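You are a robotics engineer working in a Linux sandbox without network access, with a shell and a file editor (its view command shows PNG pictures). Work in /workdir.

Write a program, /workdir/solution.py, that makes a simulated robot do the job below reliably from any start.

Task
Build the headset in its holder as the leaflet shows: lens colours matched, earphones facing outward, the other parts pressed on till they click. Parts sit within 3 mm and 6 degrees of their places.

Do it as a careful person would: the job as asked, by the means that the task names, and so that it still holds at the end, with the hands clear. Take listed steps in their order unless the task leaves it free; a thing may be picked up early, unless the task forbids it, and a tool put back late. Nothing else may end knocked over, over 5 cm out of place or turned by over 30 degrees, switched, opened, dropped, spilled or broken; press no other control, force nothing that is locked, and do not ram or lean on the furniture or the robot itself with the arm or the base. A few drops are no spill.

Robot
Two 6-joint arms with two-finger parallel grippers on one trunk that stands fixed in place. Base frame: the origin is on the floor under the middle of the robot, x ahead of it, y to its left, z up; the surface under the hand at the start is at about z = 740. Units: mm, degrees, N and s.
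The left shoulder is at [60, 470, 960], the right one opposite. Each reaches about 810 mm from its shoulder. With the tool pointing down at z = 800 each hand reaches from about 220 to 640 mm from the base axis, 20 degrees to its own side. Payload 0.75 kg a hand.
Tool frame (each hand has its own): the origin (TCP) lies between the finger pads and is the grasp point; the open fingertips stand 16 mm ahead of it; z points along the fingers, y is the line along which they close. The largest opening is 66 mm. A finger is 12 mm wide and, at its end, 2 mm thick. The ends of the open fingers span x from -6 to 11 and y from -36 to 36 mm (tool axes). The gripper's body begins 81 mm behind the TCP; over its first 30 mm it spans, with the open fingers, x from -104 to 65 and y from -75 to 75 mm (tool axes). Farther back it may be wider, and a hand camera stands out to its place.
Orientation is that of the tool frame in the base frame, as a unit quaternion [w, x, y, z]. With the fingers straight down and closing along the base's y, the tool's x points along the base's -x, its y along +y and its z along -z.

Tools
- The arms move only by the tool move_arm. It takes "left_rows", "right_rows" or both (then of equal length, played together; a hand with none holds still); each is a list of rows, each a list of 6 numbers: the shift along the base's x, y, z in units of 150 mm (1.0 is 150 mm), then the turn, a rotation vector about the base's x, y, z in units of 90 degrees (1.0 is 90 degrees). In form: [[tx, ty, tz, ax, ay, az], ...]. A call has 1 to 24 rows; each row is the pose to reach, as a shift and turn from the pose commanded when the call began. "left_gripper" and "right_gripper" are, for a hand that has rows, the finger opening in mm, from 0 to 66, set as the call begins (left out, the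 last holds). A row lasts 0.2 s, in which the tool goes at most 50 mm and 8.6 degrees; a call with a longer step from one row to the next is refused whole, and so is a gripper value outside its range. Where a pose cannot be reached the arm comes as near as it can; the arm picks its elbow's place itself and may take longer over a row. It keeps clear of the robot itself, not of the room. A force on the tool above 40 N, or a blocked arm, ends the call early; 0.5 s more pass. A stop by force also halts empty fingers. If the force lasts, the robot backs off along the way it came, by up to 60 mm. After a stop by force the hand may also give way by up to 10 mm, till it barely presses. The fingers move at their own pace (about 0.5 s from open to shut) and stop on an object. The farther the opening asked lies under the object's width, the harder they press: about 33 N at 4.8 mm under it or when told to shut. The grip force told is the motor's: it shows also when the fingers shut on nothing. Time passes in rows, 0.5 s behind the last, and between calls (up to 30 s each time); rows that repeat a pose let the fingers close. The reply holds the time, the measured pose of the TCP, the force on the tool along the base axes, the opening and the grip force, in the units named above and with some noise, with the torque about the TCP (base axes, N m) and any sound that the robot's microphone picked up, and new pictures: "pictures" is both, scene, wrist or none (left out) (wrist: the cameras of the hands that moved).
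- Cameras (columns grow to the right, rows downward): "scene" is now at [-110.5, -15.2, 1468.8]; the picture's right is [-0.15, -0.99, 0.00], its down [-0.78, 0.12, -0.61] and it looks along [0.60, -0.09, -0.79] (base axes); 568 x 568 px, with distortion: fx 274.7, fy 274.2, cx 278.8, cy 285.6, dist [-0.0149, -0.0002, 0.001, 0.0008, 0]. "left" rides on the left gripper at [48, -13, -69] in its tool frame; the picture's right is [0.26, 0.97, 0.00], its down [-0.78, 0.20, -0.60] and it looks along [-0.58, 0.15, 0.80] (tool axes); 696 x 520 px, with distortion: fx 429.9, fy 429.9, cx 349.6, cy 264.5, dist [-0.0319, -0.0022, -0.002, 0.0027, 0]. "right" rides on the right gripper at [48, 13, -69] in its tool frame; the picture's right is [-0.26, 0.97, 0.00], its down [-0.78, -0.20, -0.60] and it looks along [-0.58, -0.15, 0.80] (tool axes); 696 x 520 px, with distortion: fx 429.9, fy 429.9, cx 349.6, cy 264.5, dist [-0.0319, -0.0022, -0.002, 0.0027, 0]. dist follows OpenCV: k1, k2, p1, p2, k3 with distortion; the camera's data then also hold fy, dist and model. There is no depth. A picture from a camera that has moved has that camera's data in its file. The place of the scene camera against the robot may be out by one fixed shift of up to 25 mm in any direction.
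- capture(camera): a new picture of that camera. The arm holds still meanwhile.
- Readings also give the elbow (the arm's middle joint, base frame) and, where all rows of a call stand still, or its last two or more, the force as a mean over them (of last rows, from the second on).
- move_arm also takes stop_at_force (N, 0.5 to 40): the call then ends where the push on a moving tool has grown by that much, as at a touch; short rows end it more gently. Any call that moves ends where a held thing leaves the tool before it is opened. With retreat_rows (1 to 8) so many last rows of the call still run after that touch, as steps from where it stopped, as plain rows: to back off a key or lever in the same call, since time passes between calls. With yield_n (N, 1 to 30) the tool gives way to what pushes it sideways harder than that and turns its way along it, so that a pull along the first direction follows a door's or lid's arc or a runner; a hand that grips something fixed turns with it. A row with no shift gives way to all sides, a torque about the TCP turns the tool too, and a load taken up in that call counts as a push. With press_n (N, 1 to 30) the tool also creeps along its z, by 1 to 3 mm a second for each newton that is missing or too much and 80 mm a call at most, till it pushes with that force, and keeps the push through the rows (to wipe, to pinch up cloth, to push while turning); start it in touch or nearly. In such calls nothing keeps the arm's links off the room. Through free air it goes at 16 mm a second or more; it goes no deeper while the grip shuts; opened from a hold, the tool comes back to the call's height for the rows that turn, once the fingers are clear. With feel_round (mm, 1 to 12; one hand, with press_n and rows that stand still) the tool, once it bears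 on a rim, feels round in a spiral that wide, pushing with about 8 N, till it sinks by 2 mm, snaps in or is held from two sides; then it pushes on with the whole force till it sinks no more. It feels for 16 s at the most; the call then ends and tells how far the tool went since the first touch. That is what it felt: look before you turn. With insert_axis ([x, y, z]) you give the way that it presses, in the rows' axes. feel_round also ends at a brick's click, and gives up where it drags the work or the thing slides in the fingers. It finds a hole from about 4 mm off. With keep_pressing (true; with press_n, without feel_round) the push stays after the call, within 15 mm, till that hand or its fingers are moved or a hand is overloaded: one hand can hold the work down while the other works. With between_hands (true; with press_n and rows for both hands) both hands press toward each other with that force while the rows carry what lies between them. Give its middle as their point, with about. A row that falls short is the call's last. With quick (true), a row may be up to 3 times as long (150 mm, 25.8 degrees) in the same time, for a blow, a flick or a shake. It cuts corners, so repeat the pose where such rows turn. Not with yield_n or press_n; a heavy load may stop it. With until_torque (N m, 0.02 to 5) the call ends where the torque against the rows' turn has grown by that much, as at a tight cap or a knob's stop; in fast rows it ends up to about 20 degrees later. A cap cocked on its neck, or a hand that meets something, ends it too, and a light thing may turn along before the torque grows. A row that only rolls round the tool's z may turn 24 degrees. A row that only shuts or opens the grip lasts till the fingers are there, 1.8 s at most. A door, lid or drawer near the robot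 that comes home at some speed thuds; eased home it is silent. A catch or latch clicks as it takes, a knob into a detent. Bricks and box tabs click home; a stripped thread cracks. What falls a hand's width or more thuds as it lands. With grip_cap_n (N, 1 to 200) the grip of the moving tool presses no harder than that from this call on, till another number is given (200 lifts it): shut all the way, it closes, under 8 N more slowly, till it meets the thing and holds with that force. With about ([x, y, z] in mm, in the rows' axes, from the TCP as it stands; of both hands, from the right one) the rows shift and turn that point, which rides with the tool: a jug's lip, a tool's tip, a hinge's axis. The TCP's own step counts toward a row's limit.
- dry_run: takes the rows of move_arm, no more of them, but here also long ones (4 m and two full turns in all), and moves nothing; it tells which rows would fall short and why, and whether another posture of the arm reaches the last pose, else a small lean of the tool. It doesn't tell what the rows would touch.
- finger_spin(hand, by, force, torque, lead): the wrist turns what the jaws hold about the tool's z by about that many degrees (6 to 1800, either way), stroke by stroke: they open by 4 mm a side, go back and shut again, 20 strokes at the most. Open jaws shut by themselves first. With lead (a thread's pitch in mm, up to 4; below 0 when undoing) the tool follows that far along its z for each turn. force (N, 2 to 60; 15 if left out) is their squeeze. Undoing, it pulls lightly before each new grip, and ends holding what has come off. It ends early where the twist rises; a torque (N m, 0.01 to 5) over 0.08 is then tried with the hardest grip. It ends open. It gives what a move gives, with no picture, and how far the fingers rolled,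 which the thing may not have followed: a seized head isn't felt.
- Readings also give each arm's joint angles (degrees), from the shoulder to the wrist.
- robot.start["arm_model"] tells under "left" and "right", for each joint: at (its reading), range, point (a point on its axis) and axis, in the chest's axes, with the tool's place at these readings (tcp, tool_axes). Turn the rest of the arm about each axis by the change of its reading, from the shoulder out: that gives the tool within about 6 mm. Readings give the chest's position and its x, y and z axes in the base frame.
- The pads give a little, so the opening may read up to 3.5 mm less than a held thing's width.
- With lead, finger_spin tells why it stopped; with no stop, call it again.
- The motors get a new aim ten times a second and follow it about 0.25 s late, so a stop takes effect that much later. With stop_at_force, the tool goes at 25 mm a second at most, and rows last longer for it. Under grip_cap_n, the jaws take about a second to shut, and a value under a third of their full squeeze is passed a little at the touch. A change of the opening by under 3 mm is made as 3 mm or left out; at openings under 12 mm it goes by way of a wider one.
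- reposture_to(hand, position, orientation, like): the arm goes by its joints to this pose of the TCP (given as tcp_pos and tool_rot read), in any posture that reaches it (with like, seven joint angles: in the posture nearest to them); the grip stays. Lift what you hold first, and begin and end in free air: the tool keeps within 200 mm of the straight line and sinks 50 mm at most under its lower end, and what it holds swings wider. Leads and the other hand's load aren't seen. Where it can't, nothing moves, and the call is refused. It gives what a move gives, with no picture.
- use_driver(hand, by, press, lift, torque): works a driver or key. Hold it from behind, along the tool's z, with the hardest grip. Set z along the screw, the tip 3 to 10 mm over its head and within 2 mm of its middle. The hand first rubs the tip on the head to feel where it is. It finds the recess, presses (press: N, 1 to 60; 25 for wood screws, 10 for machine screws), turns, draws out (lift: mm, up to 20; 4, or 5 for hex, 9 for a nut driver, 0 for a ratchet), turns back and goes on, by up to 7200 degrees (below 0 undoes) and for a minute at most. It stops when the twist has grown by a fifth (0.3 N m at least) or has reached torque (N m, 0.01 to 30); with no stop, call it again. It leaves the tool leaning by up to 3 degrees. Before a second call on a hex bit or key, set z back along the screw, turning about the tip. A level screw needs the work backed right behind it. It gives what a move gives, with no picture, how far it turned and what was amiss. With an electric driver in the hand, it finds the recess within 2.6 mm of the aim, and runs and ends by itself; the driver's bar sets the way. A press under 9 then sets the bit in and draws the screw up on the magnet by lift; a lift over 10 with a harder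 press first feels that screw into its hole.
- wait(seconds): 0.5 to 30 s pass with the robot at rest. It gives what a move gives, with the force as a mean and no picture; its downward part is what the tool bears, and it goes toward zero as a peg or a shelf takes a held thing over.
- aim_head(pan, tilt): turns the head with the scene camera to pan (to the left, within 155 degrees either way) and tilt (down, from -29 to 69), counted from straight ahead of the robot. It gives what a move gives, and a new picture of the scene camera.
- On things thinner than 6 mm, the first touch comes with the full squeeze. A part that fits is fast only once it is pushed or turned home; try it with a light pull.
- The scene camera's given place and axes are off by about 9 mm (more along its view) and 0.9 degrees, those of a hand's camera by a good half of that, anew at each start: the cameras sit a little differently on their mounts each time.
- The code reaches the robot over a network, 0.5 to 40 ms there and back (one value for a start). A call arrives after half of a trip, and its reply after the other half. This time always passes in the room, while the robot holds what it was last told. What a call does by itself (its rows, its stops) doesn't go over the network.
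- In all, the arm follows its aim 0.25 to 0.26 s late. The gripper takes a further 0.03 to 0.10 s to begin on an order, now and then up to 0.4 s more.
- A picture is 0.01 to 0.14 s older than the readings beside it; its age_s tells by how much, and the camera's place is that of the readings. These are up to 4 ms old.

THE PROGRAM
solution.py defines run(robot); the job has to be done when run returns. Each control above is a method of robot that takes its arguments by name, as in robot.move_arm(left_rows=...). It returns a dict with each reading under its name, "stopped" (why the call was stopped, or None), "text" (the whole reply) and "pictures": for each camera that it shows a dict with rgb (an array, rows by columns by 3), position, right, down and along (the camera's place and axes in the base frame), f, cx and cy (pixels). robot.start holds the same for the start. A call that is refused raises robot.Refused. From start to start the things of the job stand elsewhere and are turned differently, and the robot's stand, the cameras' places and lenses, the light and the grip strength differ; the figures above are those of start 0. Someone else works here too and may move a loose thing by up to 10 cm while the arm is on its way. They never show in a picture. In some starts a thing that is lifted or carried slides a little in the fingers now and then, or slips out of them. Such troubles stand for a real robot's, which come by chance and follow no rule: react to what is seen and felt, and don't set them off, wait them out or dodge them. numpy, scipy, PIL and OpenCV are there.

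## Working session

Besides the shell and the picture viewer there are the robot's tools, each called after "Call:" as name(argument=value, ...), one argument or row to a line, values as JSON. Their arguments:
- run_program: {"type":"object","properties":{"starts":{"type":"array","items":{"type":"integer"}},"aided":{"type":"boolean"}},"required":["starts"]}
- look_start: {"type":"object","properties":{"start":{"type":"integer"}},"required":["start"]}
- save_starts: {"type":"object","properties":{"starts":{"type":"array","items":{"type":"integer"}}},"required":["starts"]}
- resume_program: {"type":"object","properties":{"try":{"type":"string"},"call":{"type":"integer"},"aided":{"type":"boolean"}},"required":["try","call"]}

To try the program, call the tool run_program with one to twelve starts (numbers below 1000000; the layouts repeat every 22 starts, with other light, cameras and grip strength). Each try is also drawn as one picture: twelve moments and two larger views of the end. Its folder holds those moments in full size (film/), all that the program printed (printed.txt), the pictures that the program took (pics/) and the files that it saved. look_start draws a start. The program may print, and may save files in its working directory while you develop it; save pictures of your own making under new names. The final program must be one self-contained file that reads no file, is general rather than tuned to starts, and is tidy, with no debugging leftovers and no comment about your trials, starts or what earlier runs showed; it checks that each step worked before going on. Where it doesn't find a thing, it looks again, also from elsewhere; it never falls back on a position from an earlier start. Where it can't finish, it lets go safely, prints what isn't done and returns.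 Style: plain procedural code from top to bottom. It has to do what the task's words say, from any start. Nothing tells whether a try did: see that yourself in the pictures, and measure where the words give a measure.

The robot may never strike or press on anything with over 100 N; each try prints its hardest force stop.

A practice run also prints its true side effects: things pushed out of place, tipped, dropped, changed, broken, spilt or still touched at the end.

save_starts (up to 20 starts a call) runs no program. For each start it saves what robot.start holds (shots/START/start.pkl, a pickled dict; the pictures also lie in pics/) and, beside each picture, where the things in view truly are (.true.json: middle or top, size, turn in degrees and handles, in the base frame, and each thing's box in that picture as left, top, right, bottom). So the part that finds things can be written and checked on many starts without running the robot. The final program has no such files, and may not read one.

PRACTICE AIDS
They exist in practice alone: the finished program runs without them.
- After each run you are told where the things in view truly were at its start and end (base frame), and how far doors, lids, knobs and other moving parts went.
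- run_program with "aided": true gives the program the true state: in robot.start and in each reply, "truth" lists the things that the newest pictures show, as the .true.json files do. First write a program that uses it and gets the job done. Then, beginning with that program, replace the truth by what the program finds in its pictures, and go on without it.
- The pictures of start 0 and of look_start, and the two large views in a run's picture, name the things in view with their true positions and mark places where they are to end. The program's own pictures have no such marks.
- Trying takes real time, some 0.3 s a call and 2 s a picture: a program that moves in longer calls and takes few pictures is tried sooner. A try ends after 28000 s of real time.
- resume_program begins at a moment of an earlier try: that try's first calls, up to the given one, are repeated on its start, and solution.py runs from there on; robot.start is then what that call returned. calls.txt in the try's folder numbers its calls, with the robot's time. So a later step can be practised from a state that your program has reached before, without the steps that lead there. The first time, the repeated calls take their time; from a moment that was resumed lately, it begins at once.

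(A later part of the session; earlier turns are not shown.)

Call:
run_program(
  starts=[250,251,252,253,254,255,256,257,258,259,260,261],
)

```text
start 250: the program ran to its end; ended at 805 s after 511 calls; force stops 0; side effects: none; picture: runs/037_start250/film.png
truly, at the start (base frame, mm): earphone middle [349.0, -229.0, 758.0], turned -9.0 degrees; earphone middle [409.0, -308.0, 758.0], turned 124.0 degrees; nose guard middle [387.0, -143.0, 749.0], turned 97.0 degrees; blue lens barrel middle [350.0, 351.0, 753.0], turned -160.0 degrees; orange lens barrel middle [358.0, 147.0, 753.0], turned -57.0 degrees; blue lens ring middle [371.0, 45.0, 745.0], turned -147.0 degrees; orange lens ring middle [284.0, -77.0, 745.0], turned 127.0 degrees; face cushion middle [493.0, 306.0, 759.0], turned 180.0 degrees; strap arm middle [417.0, -143.0, 808.0], turned 0.0 degrees; strap arm middle [477.0, -143.0, 808.0], turned 0.0 degrees; head band middle [639.0, -188.0, 761.0], turned -9.0 degrees; strap dial middle [548.0, 191.0, 747.0], turned -105.0 degrees; headset body middle [497.0, 35.0, 777.0], turned -90.0 degrees; leaflet middle [780.0, 113.0, 873.0], turned -101.0 degrees
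truly, at the end (base frame, mm): earphone middle [496.0, 128.0, 856.0], turned 91.0 degrees; earphone middle [496.0, -57.0, 856.0], turned -91.0 degrees; nose guard middle [462.0, 35.0, 800.0], turned 90.0 degrees; blue lens barrel middle [499.0, 67.0, 801.0], turned -40.0 degrees; orange lens barrel middle [499.0, 3.0, 801.0], turned 3.0 degrees; blue lens ring middle [499.0, 67.0, 814.0], turned -178.0 degrees; orange lens ring middle [499.0, 3.0, 814.0], turned -175.0 degrees; face cushion middle [496.0, 35.0, 807.0], turned -90.0 degrees; strap arm middle [496.0, 122.0, 852.0], turned 91.0 degrees; strap arm middle [496.0, -52.0, 852.0], turned -91.0 degrees; head band middle [496.0, 35.0, 943.0], turned 90.0 degrees; strap dial middle [496.0, 35.0, 985.0], turned -44.0 degrees; short divider middle [557.0, -530.0, 766.0], turned -90.0 degrees; short divider middle [597.0, -530.0, 766.0], turned -90.0 degrees; long divider middle [637.0, -530.0, 766.0], turned -90.0 degrees

start 251: the program ran to its end; ended at 822 s after 523 calls; force stops 0; side effects: none; picture: runs/037_start251/film.png
truly, at the start (base frame, mm): earphone middle [581.0, -110.0, 758.0], turned -99.0 degrees; earphone middle [282.0, -225.0, 758.0], turned -76.0 degrees; nose guard middle [372.0, -56.0, 747.0], turned 25.0 degrees; blue lens barrel middle [375.0, 152.0, 753.0], turned -132.0 degrees; orange lens barrel middle [320.0, 66.0, 753.0], turned 40.0 degrees; blue lens ring middle [352.0, 318.0, 745.0], turned -15.0 degrees; orange lens ring middle [624.0, 100.0, 745.0], turned 168.0 degrees; face cushion middle [515.0, 281.0, 759.0], turned 79.0 degrees; strap arm middle [417.0, -143.0, 808.0], turned 0.0 degrees; strap arm middle [477.0, -143.0, 808.0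], turned 0.0 degrees; head band middle [468.0, -287.0, 761.0], turned -177.0 degrees; strap dial middle [305.0, 214.0, 747.0], turned -117.0 degrees; headset body middle [497.0, 35.0, 777.0], turned -90.0 degrees; leaflet middle [808.0, 99.0, 873.0], turned -86.0 degrees
truly, at the end (base frame, mm): earphone middle [496.0, -57.0, 856.0], turned -91.0 degrees; earphone middle [495.0, 128.0, 856.0], turned 91.0 degrees; nose guard middle [462.0, 36.0, 800.0], turned 91.0 degrees; blue lens barrel middle [499.0, 68.0, 801.0], turned 34.0 degrees; orange lens barrel middle [499.0, 4.0, 801.0], turned -81.0 degrees; blue lens ring middle [499.0, 68.0, 814.0], turned 135.0 degrees; orange lens ring middle [499.0, 4.0, 814.0], turned -177.0 degrees; face cushion middle [496.0, 36.0, 807.0], turned -90.0 degrees; strap arm middle [496.0, 123.0, 852.0], turned 91.0 degrees; strap arm middle [496.0, -51.0, 852.0], turned -91.0 degrees; head band middle [496.0, 36.0, 943.0], turned 90.0 degrees; strap dial middle [496.0, 36.0, 985.0], turned -15.0 degrees; short divider middle [557.0, -530.0, 766.0], turned -90.0 degrees; short divider middle [597.0, -530.0, 766.0], turned -90.0 degrees; long divider middle [637.0, -530.0, 766.0], turned -90.0 degrees

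start 252: the program ran to its end; ended at 859 s after 540 calls; force stops 0; side effects: none; picture: runs/037_start252/film.png
truly, at the start (base frame, mm): earphone middle [458.0, 27.0, 758.0], turned -21.0 degrees; earphone middle [327.0, -302.0, 758.0], turned -73.0 degrees; nose guard middle [272.0, 119.0, 747.0], turned 102.0 degrees; blue lens barrel middle [396.0, 172.0, 753.0], turned 23.0 degrees; orange lens barrel middle [580.0, 46.0, 753.0], turned 39.0 degrees; blue lens ring middle [367.0, -176.0, 745.0], turned 99.0 degrees; orange lens ring middle [338.0, 43.0, 745.0], turned -105.0 degrees; face cushion middle [538.0, 157.0, 759.0], turned 169.0 degrees; strap arm middle [417.0, -293.0, 808.0], turned 0.0 degrees; strap arm middle [477.0, -293.0, 808.0], turned 0.0 degrees; head band middle [660.0, -370.0, 761.0], turned -22.0 degrees; strap dial middle [475.0, -375.0, 747.0], turned -58.0 degrees; headset body middle [497.0, -115.0, 777.0], turned -90.0 degrees; leaflet middle [756.0, -50.0, 873.0], turned -91.0 degrees
truly, at the end (base frame, mm): earphone middle [496.0, -208.0, 856.0], turned -91.0 degrees; earphone middle [496.0, -23.0, 856.0], turned 90.0 degrees; nose guard middle [462.0, -116.0, 800.0], turned 89.0 degrees; blue lens barrel middle [499.0, -84.0, 801.0], turned 84.0 degrees; orange lens barrel middle [499.0, -148.0, 801.0], turned -156.0 degrees; blue lens ring middle [499.0, -84.0, 814.0], turned 100.0 degrees; orange lens ring middle [499.0, -148.0, 814.0], turned -75.0 degrees; face cushion middle [496.0, -116.0, 807.0], turned -90.0 degrees; strap arm middle [496.0, -29.0, 852.0], turned -90.0 degrees; strap arm middle [497.0, -203.0, 852.0], turned 90.0 degrees; head band middle [496.0, -116.0, 943.0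], turned 90.0 degrees; strap dial middle [496.0, -116.0, 985.0], turned -57.0 degrees; short divider middle [557.0, -680.0, 766.0], turned -90.0 degrees; short divider middle [597.0, -680.0, 766.0], turned -90.0 degrees

start 253: the program ran to its end; ended at 844 s after 540 calls; force stops 0; side effects: none; picture: runs/037_start253/film.png
truly, at the start (base frame, mm): earphone middle [395.0, -248.0, 758.0], turned 98.0 degrees; earphone middle [517.0, -380.0, 758.0], turned -38.0 degrees; nose guard middle [596.0, -279.0, 747.0], turned 130.0 degrees; blue lens barrel middle [413.0, 196.0, 753.0], turned 50.0 degrees; orange lens barrel middle [421.0, -167.0, 753.0], turned -112.0 degrees; blue lens ring middle [348.0, 98.0, 745.0], turned -122.0 degrees; orange lens ring middle [359.0, -79.0, 745.0], turned 168.0 degrees; face cushion middle [573.0, 111.0, 759.0], turned 59.0 degrees; strap arm middle [467.0, -293.0, 808.0], turned 0.0 degrees; strap arm middle [527.0, -293.0, 808.0], turned 0.0 degrees; head band middle [662.0, -465.0, 761.0], turned -110.0 degrees; strap dial middle [435.0, 87.0, 747.0], turned -116.0 degrees; headset body middle [547.0, -115.0, 777.0], turned -90.0 degrees
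truly, at the end (base frame, mm): earphone middle [546.0, -23.0, 856.0], turned 90.0 degrees; earphone middle [546.0, -208.0, 856.0], turned -90.0 degrees; nose guard middle [512.0, -115.0, 800.0], turned 89.0 degrees; blue lens barrel middle [549.0, -83.0, 801.0], turned -99.0 degrees; orange lens barrel middle [549.0, -147.0, 801.0], turned -52.0 degrees; blue lens ring middle [549.0, -83.0, 814.0], turned -105.0 degrees; orange lens ring middle [549.0, -147.0, 814.0], turned 107.0 degrees; face cushion middle [546.0, -115.0, 807.0], turned -90.0 degrees; strap arm middle [546.0, -28.0, 852.0], turned -90.0 degrees; strap arm middle [546.0, -202.0, 852.0], turned -90.0 degrees; head band middle [546.0, -115.0, 943.0], turned 90.0 degrees; strap dial middle [546.0, -115.0, 985.0], turned -175.0 degrees

start 254: the program ran to its end; ended at 926 s after 609 calls; force stops 0; side effects: none; picture: runs/037_start254/film.png
truly, at the start (base frame, mm): earphone middle [404.0, -26.0, 758.0], turned -2.0 degrees; earphone middle [513.0, -208.0, 758.0], turned -96.0 degrees; nose guard middle [381.0, 68.0, 747.0], turned 97.0 degrees; blue lens barrel middle [633.0, 270.0, 753.0], turned 58.0 degrees; orange lens barrel middle [401.0, 290.0, 753.0], turned -148.0 degrees; blue lens ring middle [360.0, 147.0, 745.0], turned -83.0 degrees; orange lens ring middle [429.0, 150.0, 745.0], turned -95.0 degrees; face cushion middle [517.0, 242.0, 759.0], turned 90.0 degrees; strap arm middle [467.0, -143.0, 808.0], turned 0.0 degrees; strap arm middle [527.0, -143.0, 808.0], turned 0.0 degrees; head band middle [639.0, -310.0, 761.0], turned -98.0 degrees; strap dial middle [674.0, 140.0, 747.0], turned 112.0 degrees; headset body middle [547.0, 35.0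, 777.0], turned -90.0 degrees
truly, at the end (base frame, mm): earphone middle [547.0, -58.0, 856.0], turned -90.0 degrees; earphone middle [547.0, 127.0, 856.0], turned 90.0 degrees; nose guard middle [513.0, 35.0, 800.0], turned -90.0 degrees; blue lens barrel middle [550.0, 67.0, 801.0], turned 43.0 degrees; orange lens barrel middle [550.0, 3.0, 801.0], turned -103.0 degrees; blue lens ring middle [550.0, 67.0, 814.0], turned -39.0 degrees; orange lens ring middle [550.0, 3.0, 814.0], turned -153.0 degrees; face cushion middle [547.0, 35.0, 807.0], turned -90.0 degrees; strap arm middle [547.0, 122.0, 852.0], turned -90.0 degrees; strap arm middle [547.0, -52.0, 852.0], turned -90.0 degrees; head band middle [547.0, 35.0, 943.0], turned 90.0 degrees; strap dial middle [547.0, 35.0, 985.0], turned 83.0 degrees; short divider middle [607.0, -530.0, 766.0], turned -90.0 degrees; short divider middle [647.0, -530.0, 766.0], turned -90.0 degrees

start 255: the program ran to its end; ended at 829 s after 528 calls; force stops 0; side effects: none; picture: runs/037_start255/film.png
truly, at the start (base frame, mm): earphone middle [321.0, -53.0, 758.0], turned 103.0 degrees; earphone middle [575.0, -210.0, 758.0], turned -119.0 degrees; nose guard middle [330.0, -159.0, 747.0], turned 105.0 degrees; blue lens barrel middle [437.0, 99.0, 753.0], turned 157.0 degrees; orange lens barrel middle [435.0, 210.0, 753.0], turned 14.0 degrees; blue lens ring middle [395.0, -150.0, 745.0], turned 97.0 degrees; orange lens ring middle [331.0, 51.0, 745.0], turned -74.0 degrees; face cushion middle [586.0, 179.0, 759.0], turned -87.0 degrees; strap arm middle [417.0, -243.0, 808.0], turned 0.0 degrees; strap arm middle [477.0, -243.0, 808.0], turned 0.0 degrees; head band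 middle [597.0, -348.0, 761.0], turned -124.0 degrees; strap dial middle [294.0, -235.0, 747.0], turned -25.0 degrees; headset body middle [497.0, -65.0, 777.0], turned -90.0 degrees
truly, at the end (base frame, mm): earphone middle [496.0, 27.0, 856.0], turned 91.0 degrees; earphone middle [497.0, -158.0, 856.0], turned -89.0 degrees; nose guard middle [462.0, -66.0, 800.0], turned 90.0 degrees; blue lens barrel middle [499.0, -34.0, 801.0], turned -126.0 degrees; orange lens barrel middle [500.0, -98.0, 801.0], turned 78.0 degrees; blue lens ring middle [499.0, -34.0, 814.0], turned -178.0 degrees; orange lens ring middle [500.0, -98.0, 814.0], turned -149.0 degrees; face cushion middle [496.0, -66.0, 807.0], turned -90.0 degrees; strap arm middle [496.0, 21.0, 852.0], turned 91.0 degrees; strap arm middle [497.0, -153.0, 852.0], turned -90.0 degrees; head band middle [496.0, -66.0, 943.0], turned 90.0 degrees; strap dial middle [496.0, -66.0, 985.0], turned 96.0 degrees; short divider middle [557.0, -630.0, 766.0], turned -90.0 degrees; short divider middle [597.0, -630.0, 766.0], turned -90.0 degrees

start 256: the program ran to its end; ended at 834 s after 525 calls; force stops 0; side effects: none; picture: runs/037_start256/film.png
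truly, at the start (base frame, mm): earphone middle [451.0, -122.0, 758.0], turned 26.0 degrees; earphone middle [672.0, -155.0, 758.0], turned -164.0 degrees; nose guard middle [536.0, 151.0, 747.0], turned 6.0 degrees; blue lens barrel middle [352.0, 137.0, 753.0], turned -22.0 degrees; orange lens barrel middle [644.0, 142.0, 753.0], turned 146.0 degrees; blue lens ring middle [437.0, -34.0, 745.0], turned 6.0 degrees; orange lens ring middle [365.0, 30.0, 745.0], turned -166.0 degrees; face cushion middle [411.0, 276.0, 759.0], turned 155.0 degrees; strap arm middle [467.0, -193.0, 808.0], turned 0.0 degrees; strap arm middle [527.0, -193.0, 808.0], turned 0.0 degrees; head band middle [505.0, -393.0, 761.0], turned -165.0 degrees; strap dial middle [569.0, 206.0, 747.0], turned 75.0 degrees; headset body middle [547.0, -15.0, 777.0], turned -90.0 degrees
truly, at the end (base frame, mm): earphone middle [547.0, -107.0, 856.0], turned -90.0 degrees; earphone middle [546.0, 78.0, 856.0], turned 90.0 degrees; nose guard middle [512.0, -14.0, 800.0], turned 90.0 degrees; blue lens barrel middle [549.0, 18.0, 801.0], turned -157.0 degrees; orange lens barrel middle [550.0, -46.0, 801.0], turned 147.0 degrees; blue lens ring middle [549.0, 18.0, 814.0], turned -41.0 degrees; orange lens ring middle [550.0, -46.0, 814.0], turned 135.0 degrees; face cushion middle [546.0, -14.0, 807.0], turned -90.0 degrees; strap arm middle [546.0, 73.0, 852.0], turned -90.0 degrees; strap arm middle [547.0, -101.0, 852.0], turned -90.0 degrees; head band middle [546.0, -14.0, 943.0], turned 90.0 degrees; strap dial middle [546.0, -14.0, 985.0], turned 137.0 degrees; short divider middle [607.0, -580.0, 766.0], turned -90.0 degrees; short divider middle [647.0, -580.0, 766.0], turned -90.0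 degrees

start 257: the program ran to its end; ended at 931 s after 575 calls; force stops 0; side effects: none; picture: runs/037_start257/film.png
truly, at the start (base frame, mm): earphone middle [373.0, -278.0, 758.0], turned 0.0 degrees; earphone middle [435.0, -28.0, 758.0], turned -175.0 degrees; nose guard middle [410.0, -192.0, 747.0], turned -66.0 degrees; blue lens barrel middle [364.0, 45.0, 753.0], turned -145.0 degrees; orange lens barrel middle [435.0, 218.0, 753.0], turned 72.0 degrees; blue lens ring middle [393.0, -116.0, 745.0], turned 29.0 degrees; orange lens ring middle [444.0, 52.0, 745.0], turned 130.0 degrees; face cushion middle [612.0, 213.0, 759.0], turned 123.0 degrees; strap arm middle [467.0, -193.0, 808.0], turned 0.0 degrees; strap arm middle [527.0, -193.0, 808.0], turned 0.0 degrees; head band middle [626.0, -270.0, 761.0], turned 78.0 degrees; strap dial middle [659.0, -86.0, 747.0], turned -75.0 degrees; headset body middle [547.0, -15.0, 777.0], turned -90.0 degrees
truly, at the end (base frame, mm): earphone middle [546.0, 77.0, 856.0], turned 90.0 degrees; earphone middle [546.0, -108.0, 856.0], turned -90.0 degrees; nose guard middle [512.0, -16.0, 800.0], turned -90.0 degrees; blue lens barrel middle [549.0, 16.0, 801.0], turned 128.0 degrees; orange lens barrel middle [549.0, -48.0, 801.0], turned 117.0 degrees; blue lens ring middle [549.0, 16.0, 814.0], turned 45.0 degrees; orange lens ring middle [549.0, -48.0, 814.0], turned 117.0 degrees; face cushion middle [546.0, -16.0, 807.0], turned -90.0 degrees; strap arm middle [546.0, 71.0, 852.0], turned -90.0 degrees; strap arm middle [546.0, -103.0, 852.0], turned -90.0 degrees; head band middle [546.0, -16.0, 943.0], turned 90.0 degrees; strap dial middle [546.0, -16.0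, 985.0], turned -93.0 degrees; short divider middle [607.0, -580.0, 766.0], turned -90.0 degrees; short divider middle [647.0, -580.0, 766.0], turned -90.0 degrees

start 258: the program ran to its end; ended at 776 s after 487 calls; force stops 0; side effects: none; picture: runs/037_start258/film.png
truly, at the start (base frame, mm): earphone middle [579.0, -123.0, 758.0], turned -19.0 degrees; earphone middle [373.0, -76.0, 758.0], turned -158.0 degrees; nose guard middle [316.0, -255.0, 747.0], turned -28.0 degrees; blue lens barrel middle [614.0, 164.0, 753.0], turned 38.0 degrees; orange lens barrel middle [308.0, 280.0, 753.0], turned 3.0 degrees; blue lens ring middle [323.0, 179.0, 745.0], turned 24.0 degrees; orange lens ring middle [315.0, 21.0, 745.0], turned 11.0 degrees; face cushion middle [510.0, 269.0, 759.0], turned 176.0 degrees; strap arm middle [417.0, -143.0, 808.0], turned 0.0 degrees; strap arm middle [477.0, -143.0, 808.0], turned 0.0 degrees; head band middle [460.0, -306.0, 761.0], turned 29.0 degrees; strap dial middle [532.0, 181.0, 747.0], turned 88.0 degrees; headset body middle [497.0, 35.0, 777.0], turned -90.0 degrees
truly, at the end (base frame, mm): earphone middle [497.0, 128.0, 856.0], turned 91.0 degrees; earphone middle [497.0, -57.0, 856.0], turned -91.0 degrees; nose guard middle [463.0, 35.0, 800.0], turned -90.0 degrees; blue lens barrel middle [500.0, 67.0, 801.0], turned 23.0 degrees; orange lens barrel middle [500.0, 3.0, 801.0], turned 108.0 degrees; blue lens ring middle [500.0, 67.0, 814.0], turned 147.0 degrees; orange lens ring middle [500.0, 3.0, 814.0], turned 69.0 degrees; face cushion middle [497.0, 35.0, 807.0], turned -90.0 degrees; strap arm middle [497.0, 122.0, 852.0], turned 91.0 degrees; strap arm middle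 [497.0, -52.0, 852.0], turned -90.0 degrees; head band middle [497.0, 35.0, 943.0], turned 90.0 degrees; strap dial middle [497.0, 35.0, 985.0], turned 134.0 degrees; short divider middle [557.0, -530.0, 766.0], turned -90.0 degrees; short divider middle [597.0, -530.0, 766.0], turned -90.0 degrees; long divider middle [637.0, -530.0, 766.0], turned -90.0 degrees

start 259: the program ran to its end; ended at 773 s after 471 calls; force stops 0; side effects: none; picture: runs/037_start259/film.png
truly, at the start (base frame, mm): earphone middle [354.0, -325.0, 758.0], turned -119.0 degrees; earphone middle [329.0, -55.0, 758.0], turned -149.0 degrees; nose guard middle [418.0, 246.0, 747.0], turned -111.0 degrees; blue lens barrel middle [349.0, 197.0, 753.0], turned 7.0 degrees; orange lens barrel middle [399.0, 131.0, 753.0], turned 177.0 degrees; blue lens ring middle [332.0, -256.0, 745.0], turned -26.0 degrees; orange lens ring middle [388.0, -142.0, 745.0], turned 2.0 degrees; face cushion middle [585.0, 142.0, 759.0], turned 12.0 degrees; strap arm middle [417.0, -243.0, 808.0], turned 0.0 degrees; strap arm middle [477.0, -243.0, 808.0], turned 0.0 degrees; head band middle [715.0, -361.0, 761.0], turned 160.0 degrees; strap dial middle [303.0, 130.0, 747.0], turned 172.0 degrees; headset body middle [497.0, -65.0, 777.0], turned -90.0 degrees; short divider middle [557.0, -630.0, 766.0], turned -90.0 degrees
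truly, at the end (base frame, mm): earphone middle [496.0, 27.0, 856.0], turned 91.0 degrees; earphone middle [496.0, -158.0, 856.0], turned -90.0 degrees; nose guard middle [462.0, -66.0, 800.0], turned 89.0 degrees; blue lens barrel middle [499.0, -34.0, 801.0], turned 97.0 degrees; orange lens barrel middle [499.0, -98.0, 801.0], turned 101.0 degrees; blue lens ring middle [499.0, -34.0, 814.0], turned 93.0 degrees; orange lens ring middle [499.0, -98.0, 814.0], turned -162.0 degrees; face cushion middle [496.0, -66.0, 807.0], turned -90.0 degrees; strap arm middle [496.0, 21.0, 852.0], turned 91.0 degrees; strap arm middle [496.0, -153.0, 852.0], turned -90.0 degrees; head band middle [496.0, -66.0, 943.0], turned 90.0 degrees; strap dial middle [496.0, -66.0, 985.0], turned 140.0 degrees; short divider middle [557.0, -630.0, 766.0], turned -90.0 degrees; short divider middle [597.0, -630.0, 766.0], turned -90.0 degrees; long divider middle [637.0, -630.0, 766.0], turned -90.0 degrees

start 260: the program ran to its end; ended at 897 s after 551 calls; force stops 0; side effects: none; picture: runs/037_start260/film.png
truly, at the start (base frame, mm): earphone middle [348.0, -22.0, 758.0], turned 124.0 degrees; earphone middle [307.0, 147.0, 758.0], turned -99.0 degrees; nose guard middle [625.0, 72.0, 747.0], turned 126.0 degrees; blue lens barrel middle [333.0, 394.0, 753.0], turned -177.0 degrees; orange lens barrel middle [577.0, 283.0, 753.0], turned -22.0 degrees; blue lens ring middle [320.0, 305.0, 745.0], turned -135.0 degrees; orange lens ring middle [297.0, -128.0, 745.0], turned 77.0 degrees; face cushion middle [451.0, 293.0, 759.0], turned 119.0 degrees; strap arm middle [417.0, -93.0, 808.0], turned 0.0 degrees; strap arm middle [477.0, -93.0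, 808.0], turned 0.0 degrees; head band middle [572.0, -237.0, 761.0], turned 66.0 degrees; strap dial middle [431.0, -270.0, 747.0], turned -138.0 degrees; headset body middle [497.0, 85.0, 777.0], turned -90.0 degrees
truly, at the end (base frame, mm): earphone middle [497.0, -8.0, 856.0], turned -90.0 degrees; earphone middle [496.0, 177.0, 856.0], turned 91.0 degrees; nose guard middle [462.0, 84.0, 800.0], turned 90.0 degrees; blue lens barrel middle [499.0, 116.0, 801.0], turned 2.0 degrees; orange lens barrel middle [499.0, 52.0, 801.0], turned 37.0 degrees; blue lens ring middle [499.0, 116.0, 814.0], turned 75.0 degrees; orange lens ring middle [499.0, 52.0, 814.0], turned 107.0 degrees; face cushion middle [496.0, 84.0, 807.0], turned -90.0 degrees; strap arm middle [496.0, 171.0, 852.0], turned 91.0 degrees; strap arm middle [496.0, -3.0, 852.0], turned -90.0 degrees; head band middle [496.0, 84.0, 943.0], turned 90.0 degrees; strap dial middle [496.0, 84.0, 985.0], turned 132.0 degrees; short divider middle [557.0, -480.0, 766.0], turned -90.0 degrees; short divider middle [597.0, -480.0, 766.0], turned -90.0 degrees; long divider middle [637.0, -480.0, 766.0], turned -90.0 degrees

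start 261: the program ran to its end; ended at 948 s after 580 calls; force stops 0; side effects: none; picture: runs/037_start261/film.png
truly, at the start (base frame, mm): earphone middle [359.0, -139.0, 758.0], turned -105.0 degrees; earphone middle [298.0, 126.0, 758.0], turned 131.0 degrees; nose guard middle [527.0, -219.0, 747.0], turned -6.0 degrees; blue lens barrel middle [455.0, 297.0, 753.0], turned 30.0 degrees; orange lens barrel middle [362.0, 219.0, 753.0], turned 101.0 degrees; blue lens ring middle [607.0, -2.0, 745.0], turned -111.0 degrees; orange lens ring middle [338.0, 32.0, 745.0], turned -135.0 degrees; face cushion middle [496.0, 175.0, 759.0], turned 3.0 degrees; strap arm middle [417.0, -193.0, 808.0], turned 0.0 degrees; strap arm middle [477.0, -193.0, 808.0], turned 0.0 degrees; head band middle [556.0, -333.0, 761.0], turned 176.0 degrees; strap dial middle [613.0, -113.0, 747.0], turned -103.0 degrees; headset body middle [497.0, -15.0, 777.0], turned -90.0 degrees
truly, at the end (base frame, mm): earphone middle [496.0, -108.0, 856.0], turned -90.0 degrees; earphone middle [496.0, 77.0, 856.0], turned 90.0 degrees; nose guard middle [462.0, -16.0, 800.0], turned 90.0 degrees; blue lens barrel middle [499.0, 16.0, 801.0], turned -134.0 degrees; orange lens barrel middle [499.0, -48.0, 801.0], turned 147.0 degrees; blue lens ring middle [499.0, 16.0, 814.0], turned -144.0 degrees; orange lens ring middle [499.0, -48.0, 814.0], turned -150.0 degrees; face cushion middle [496.0, -16.0, 807.0], turned -90.0 degrees; strap arm middle [496.0, 71.0, 852.0], turned -90.0 degrees; strap arm middle [496.0, -103.0, 852.0], turned -90.0 degrees; head band middle [496.0, -16.0, 943.0], turned 90.0 degrees; strap dial middle [496.0, -16.0, 985.0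], turned -132.0 degrees; short divider middle [557.0, -580.0, 766.0], turned -90.0 degrees; short divider middle [597.0, -580.0, 766.0], turned -90.0 degrees; long divider middle [637.0, -580.0, 766.0], turned -90.0 degrees
```

```bash
cd /workdir && for d in runs/037_start*; do echo "$d: $(cat $d/printed.txt | tr '\n' ' ' | cut -c1-300)"; done; ls runs/037_start250; head -5 runs/037_start250/calls.txt; ls runs/037_start250/film; cp solution.py solution_final_v13.py
```

```text
runs/037_start250: 
runs/037_start251: 
runs/037_start252: 
runs/037_start253: 
runs/037_start254: 
runs/037_start255: 
runs/037_start256: 
runs/037_start257: 
runs/037_start258: 
runs/037_start259: 
runs/037_start260: 
runs/037_start261: 
calls.txt
film
film.png
pics
printed.txt
solution.py
1 3.0 s move_arm
2 5.7 s move_arm
3 6.8 s aim_head
4 12.3 s move_arm
5 13.3 s move_arm
00_0s.png
01_38s.png
02_65s.png
03_111s.png
04_138s.png
05_204s.png
06_255s.png
07_358s.png
08_444s.png
09_612s.png
10_716s.png
11_805s.png
```

View /workdir/runs/037_start254/film.png

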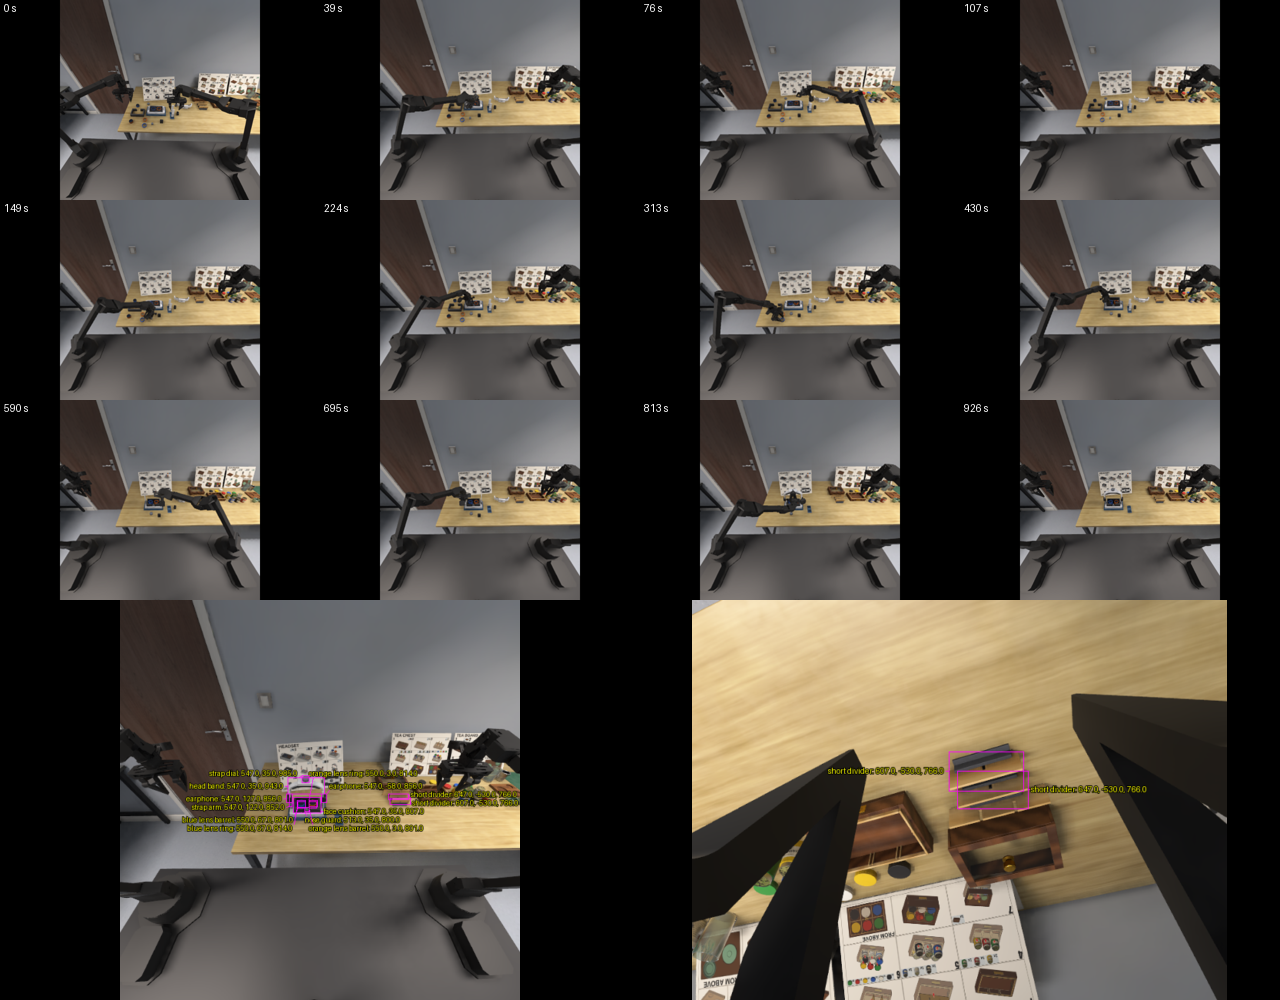

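```bash
cd /workdir && ls runs/037_start250/pics | tail -8 && cat > m_last.py <<'E'
import glob,sys
from PIL import Image, ImageDraw
ds=sorted(glob.glob(f'runs/{sys.argv[1]}_start*'))
W,H=464,347
M=Image.new('RGB',(W*4,H*((len(ds)+3)//4)))
for k,d in enumerate(ds):
    p=sorted(glob.glob(d+'/pics/*.png'),key=lambda f:int(f.split('/')[-1].split('_')[0]))[int(sys.argv[2])]
    im=Image.open(p).convert('RGB').resize((W,H)); ImageDraw.Draw(im).text((5,5),d.split('/')[-1],fill=(255,0,0))
    M.paste(im,(k%4*W,k//4*H))
M.save('v/last.png')
E
python3 m_last.py 037 -1
```

```text
550_left.json
550_left.png
552_left.json
552_left.png
558_right.json
558_right.png
560_right.json
560_right.png
```

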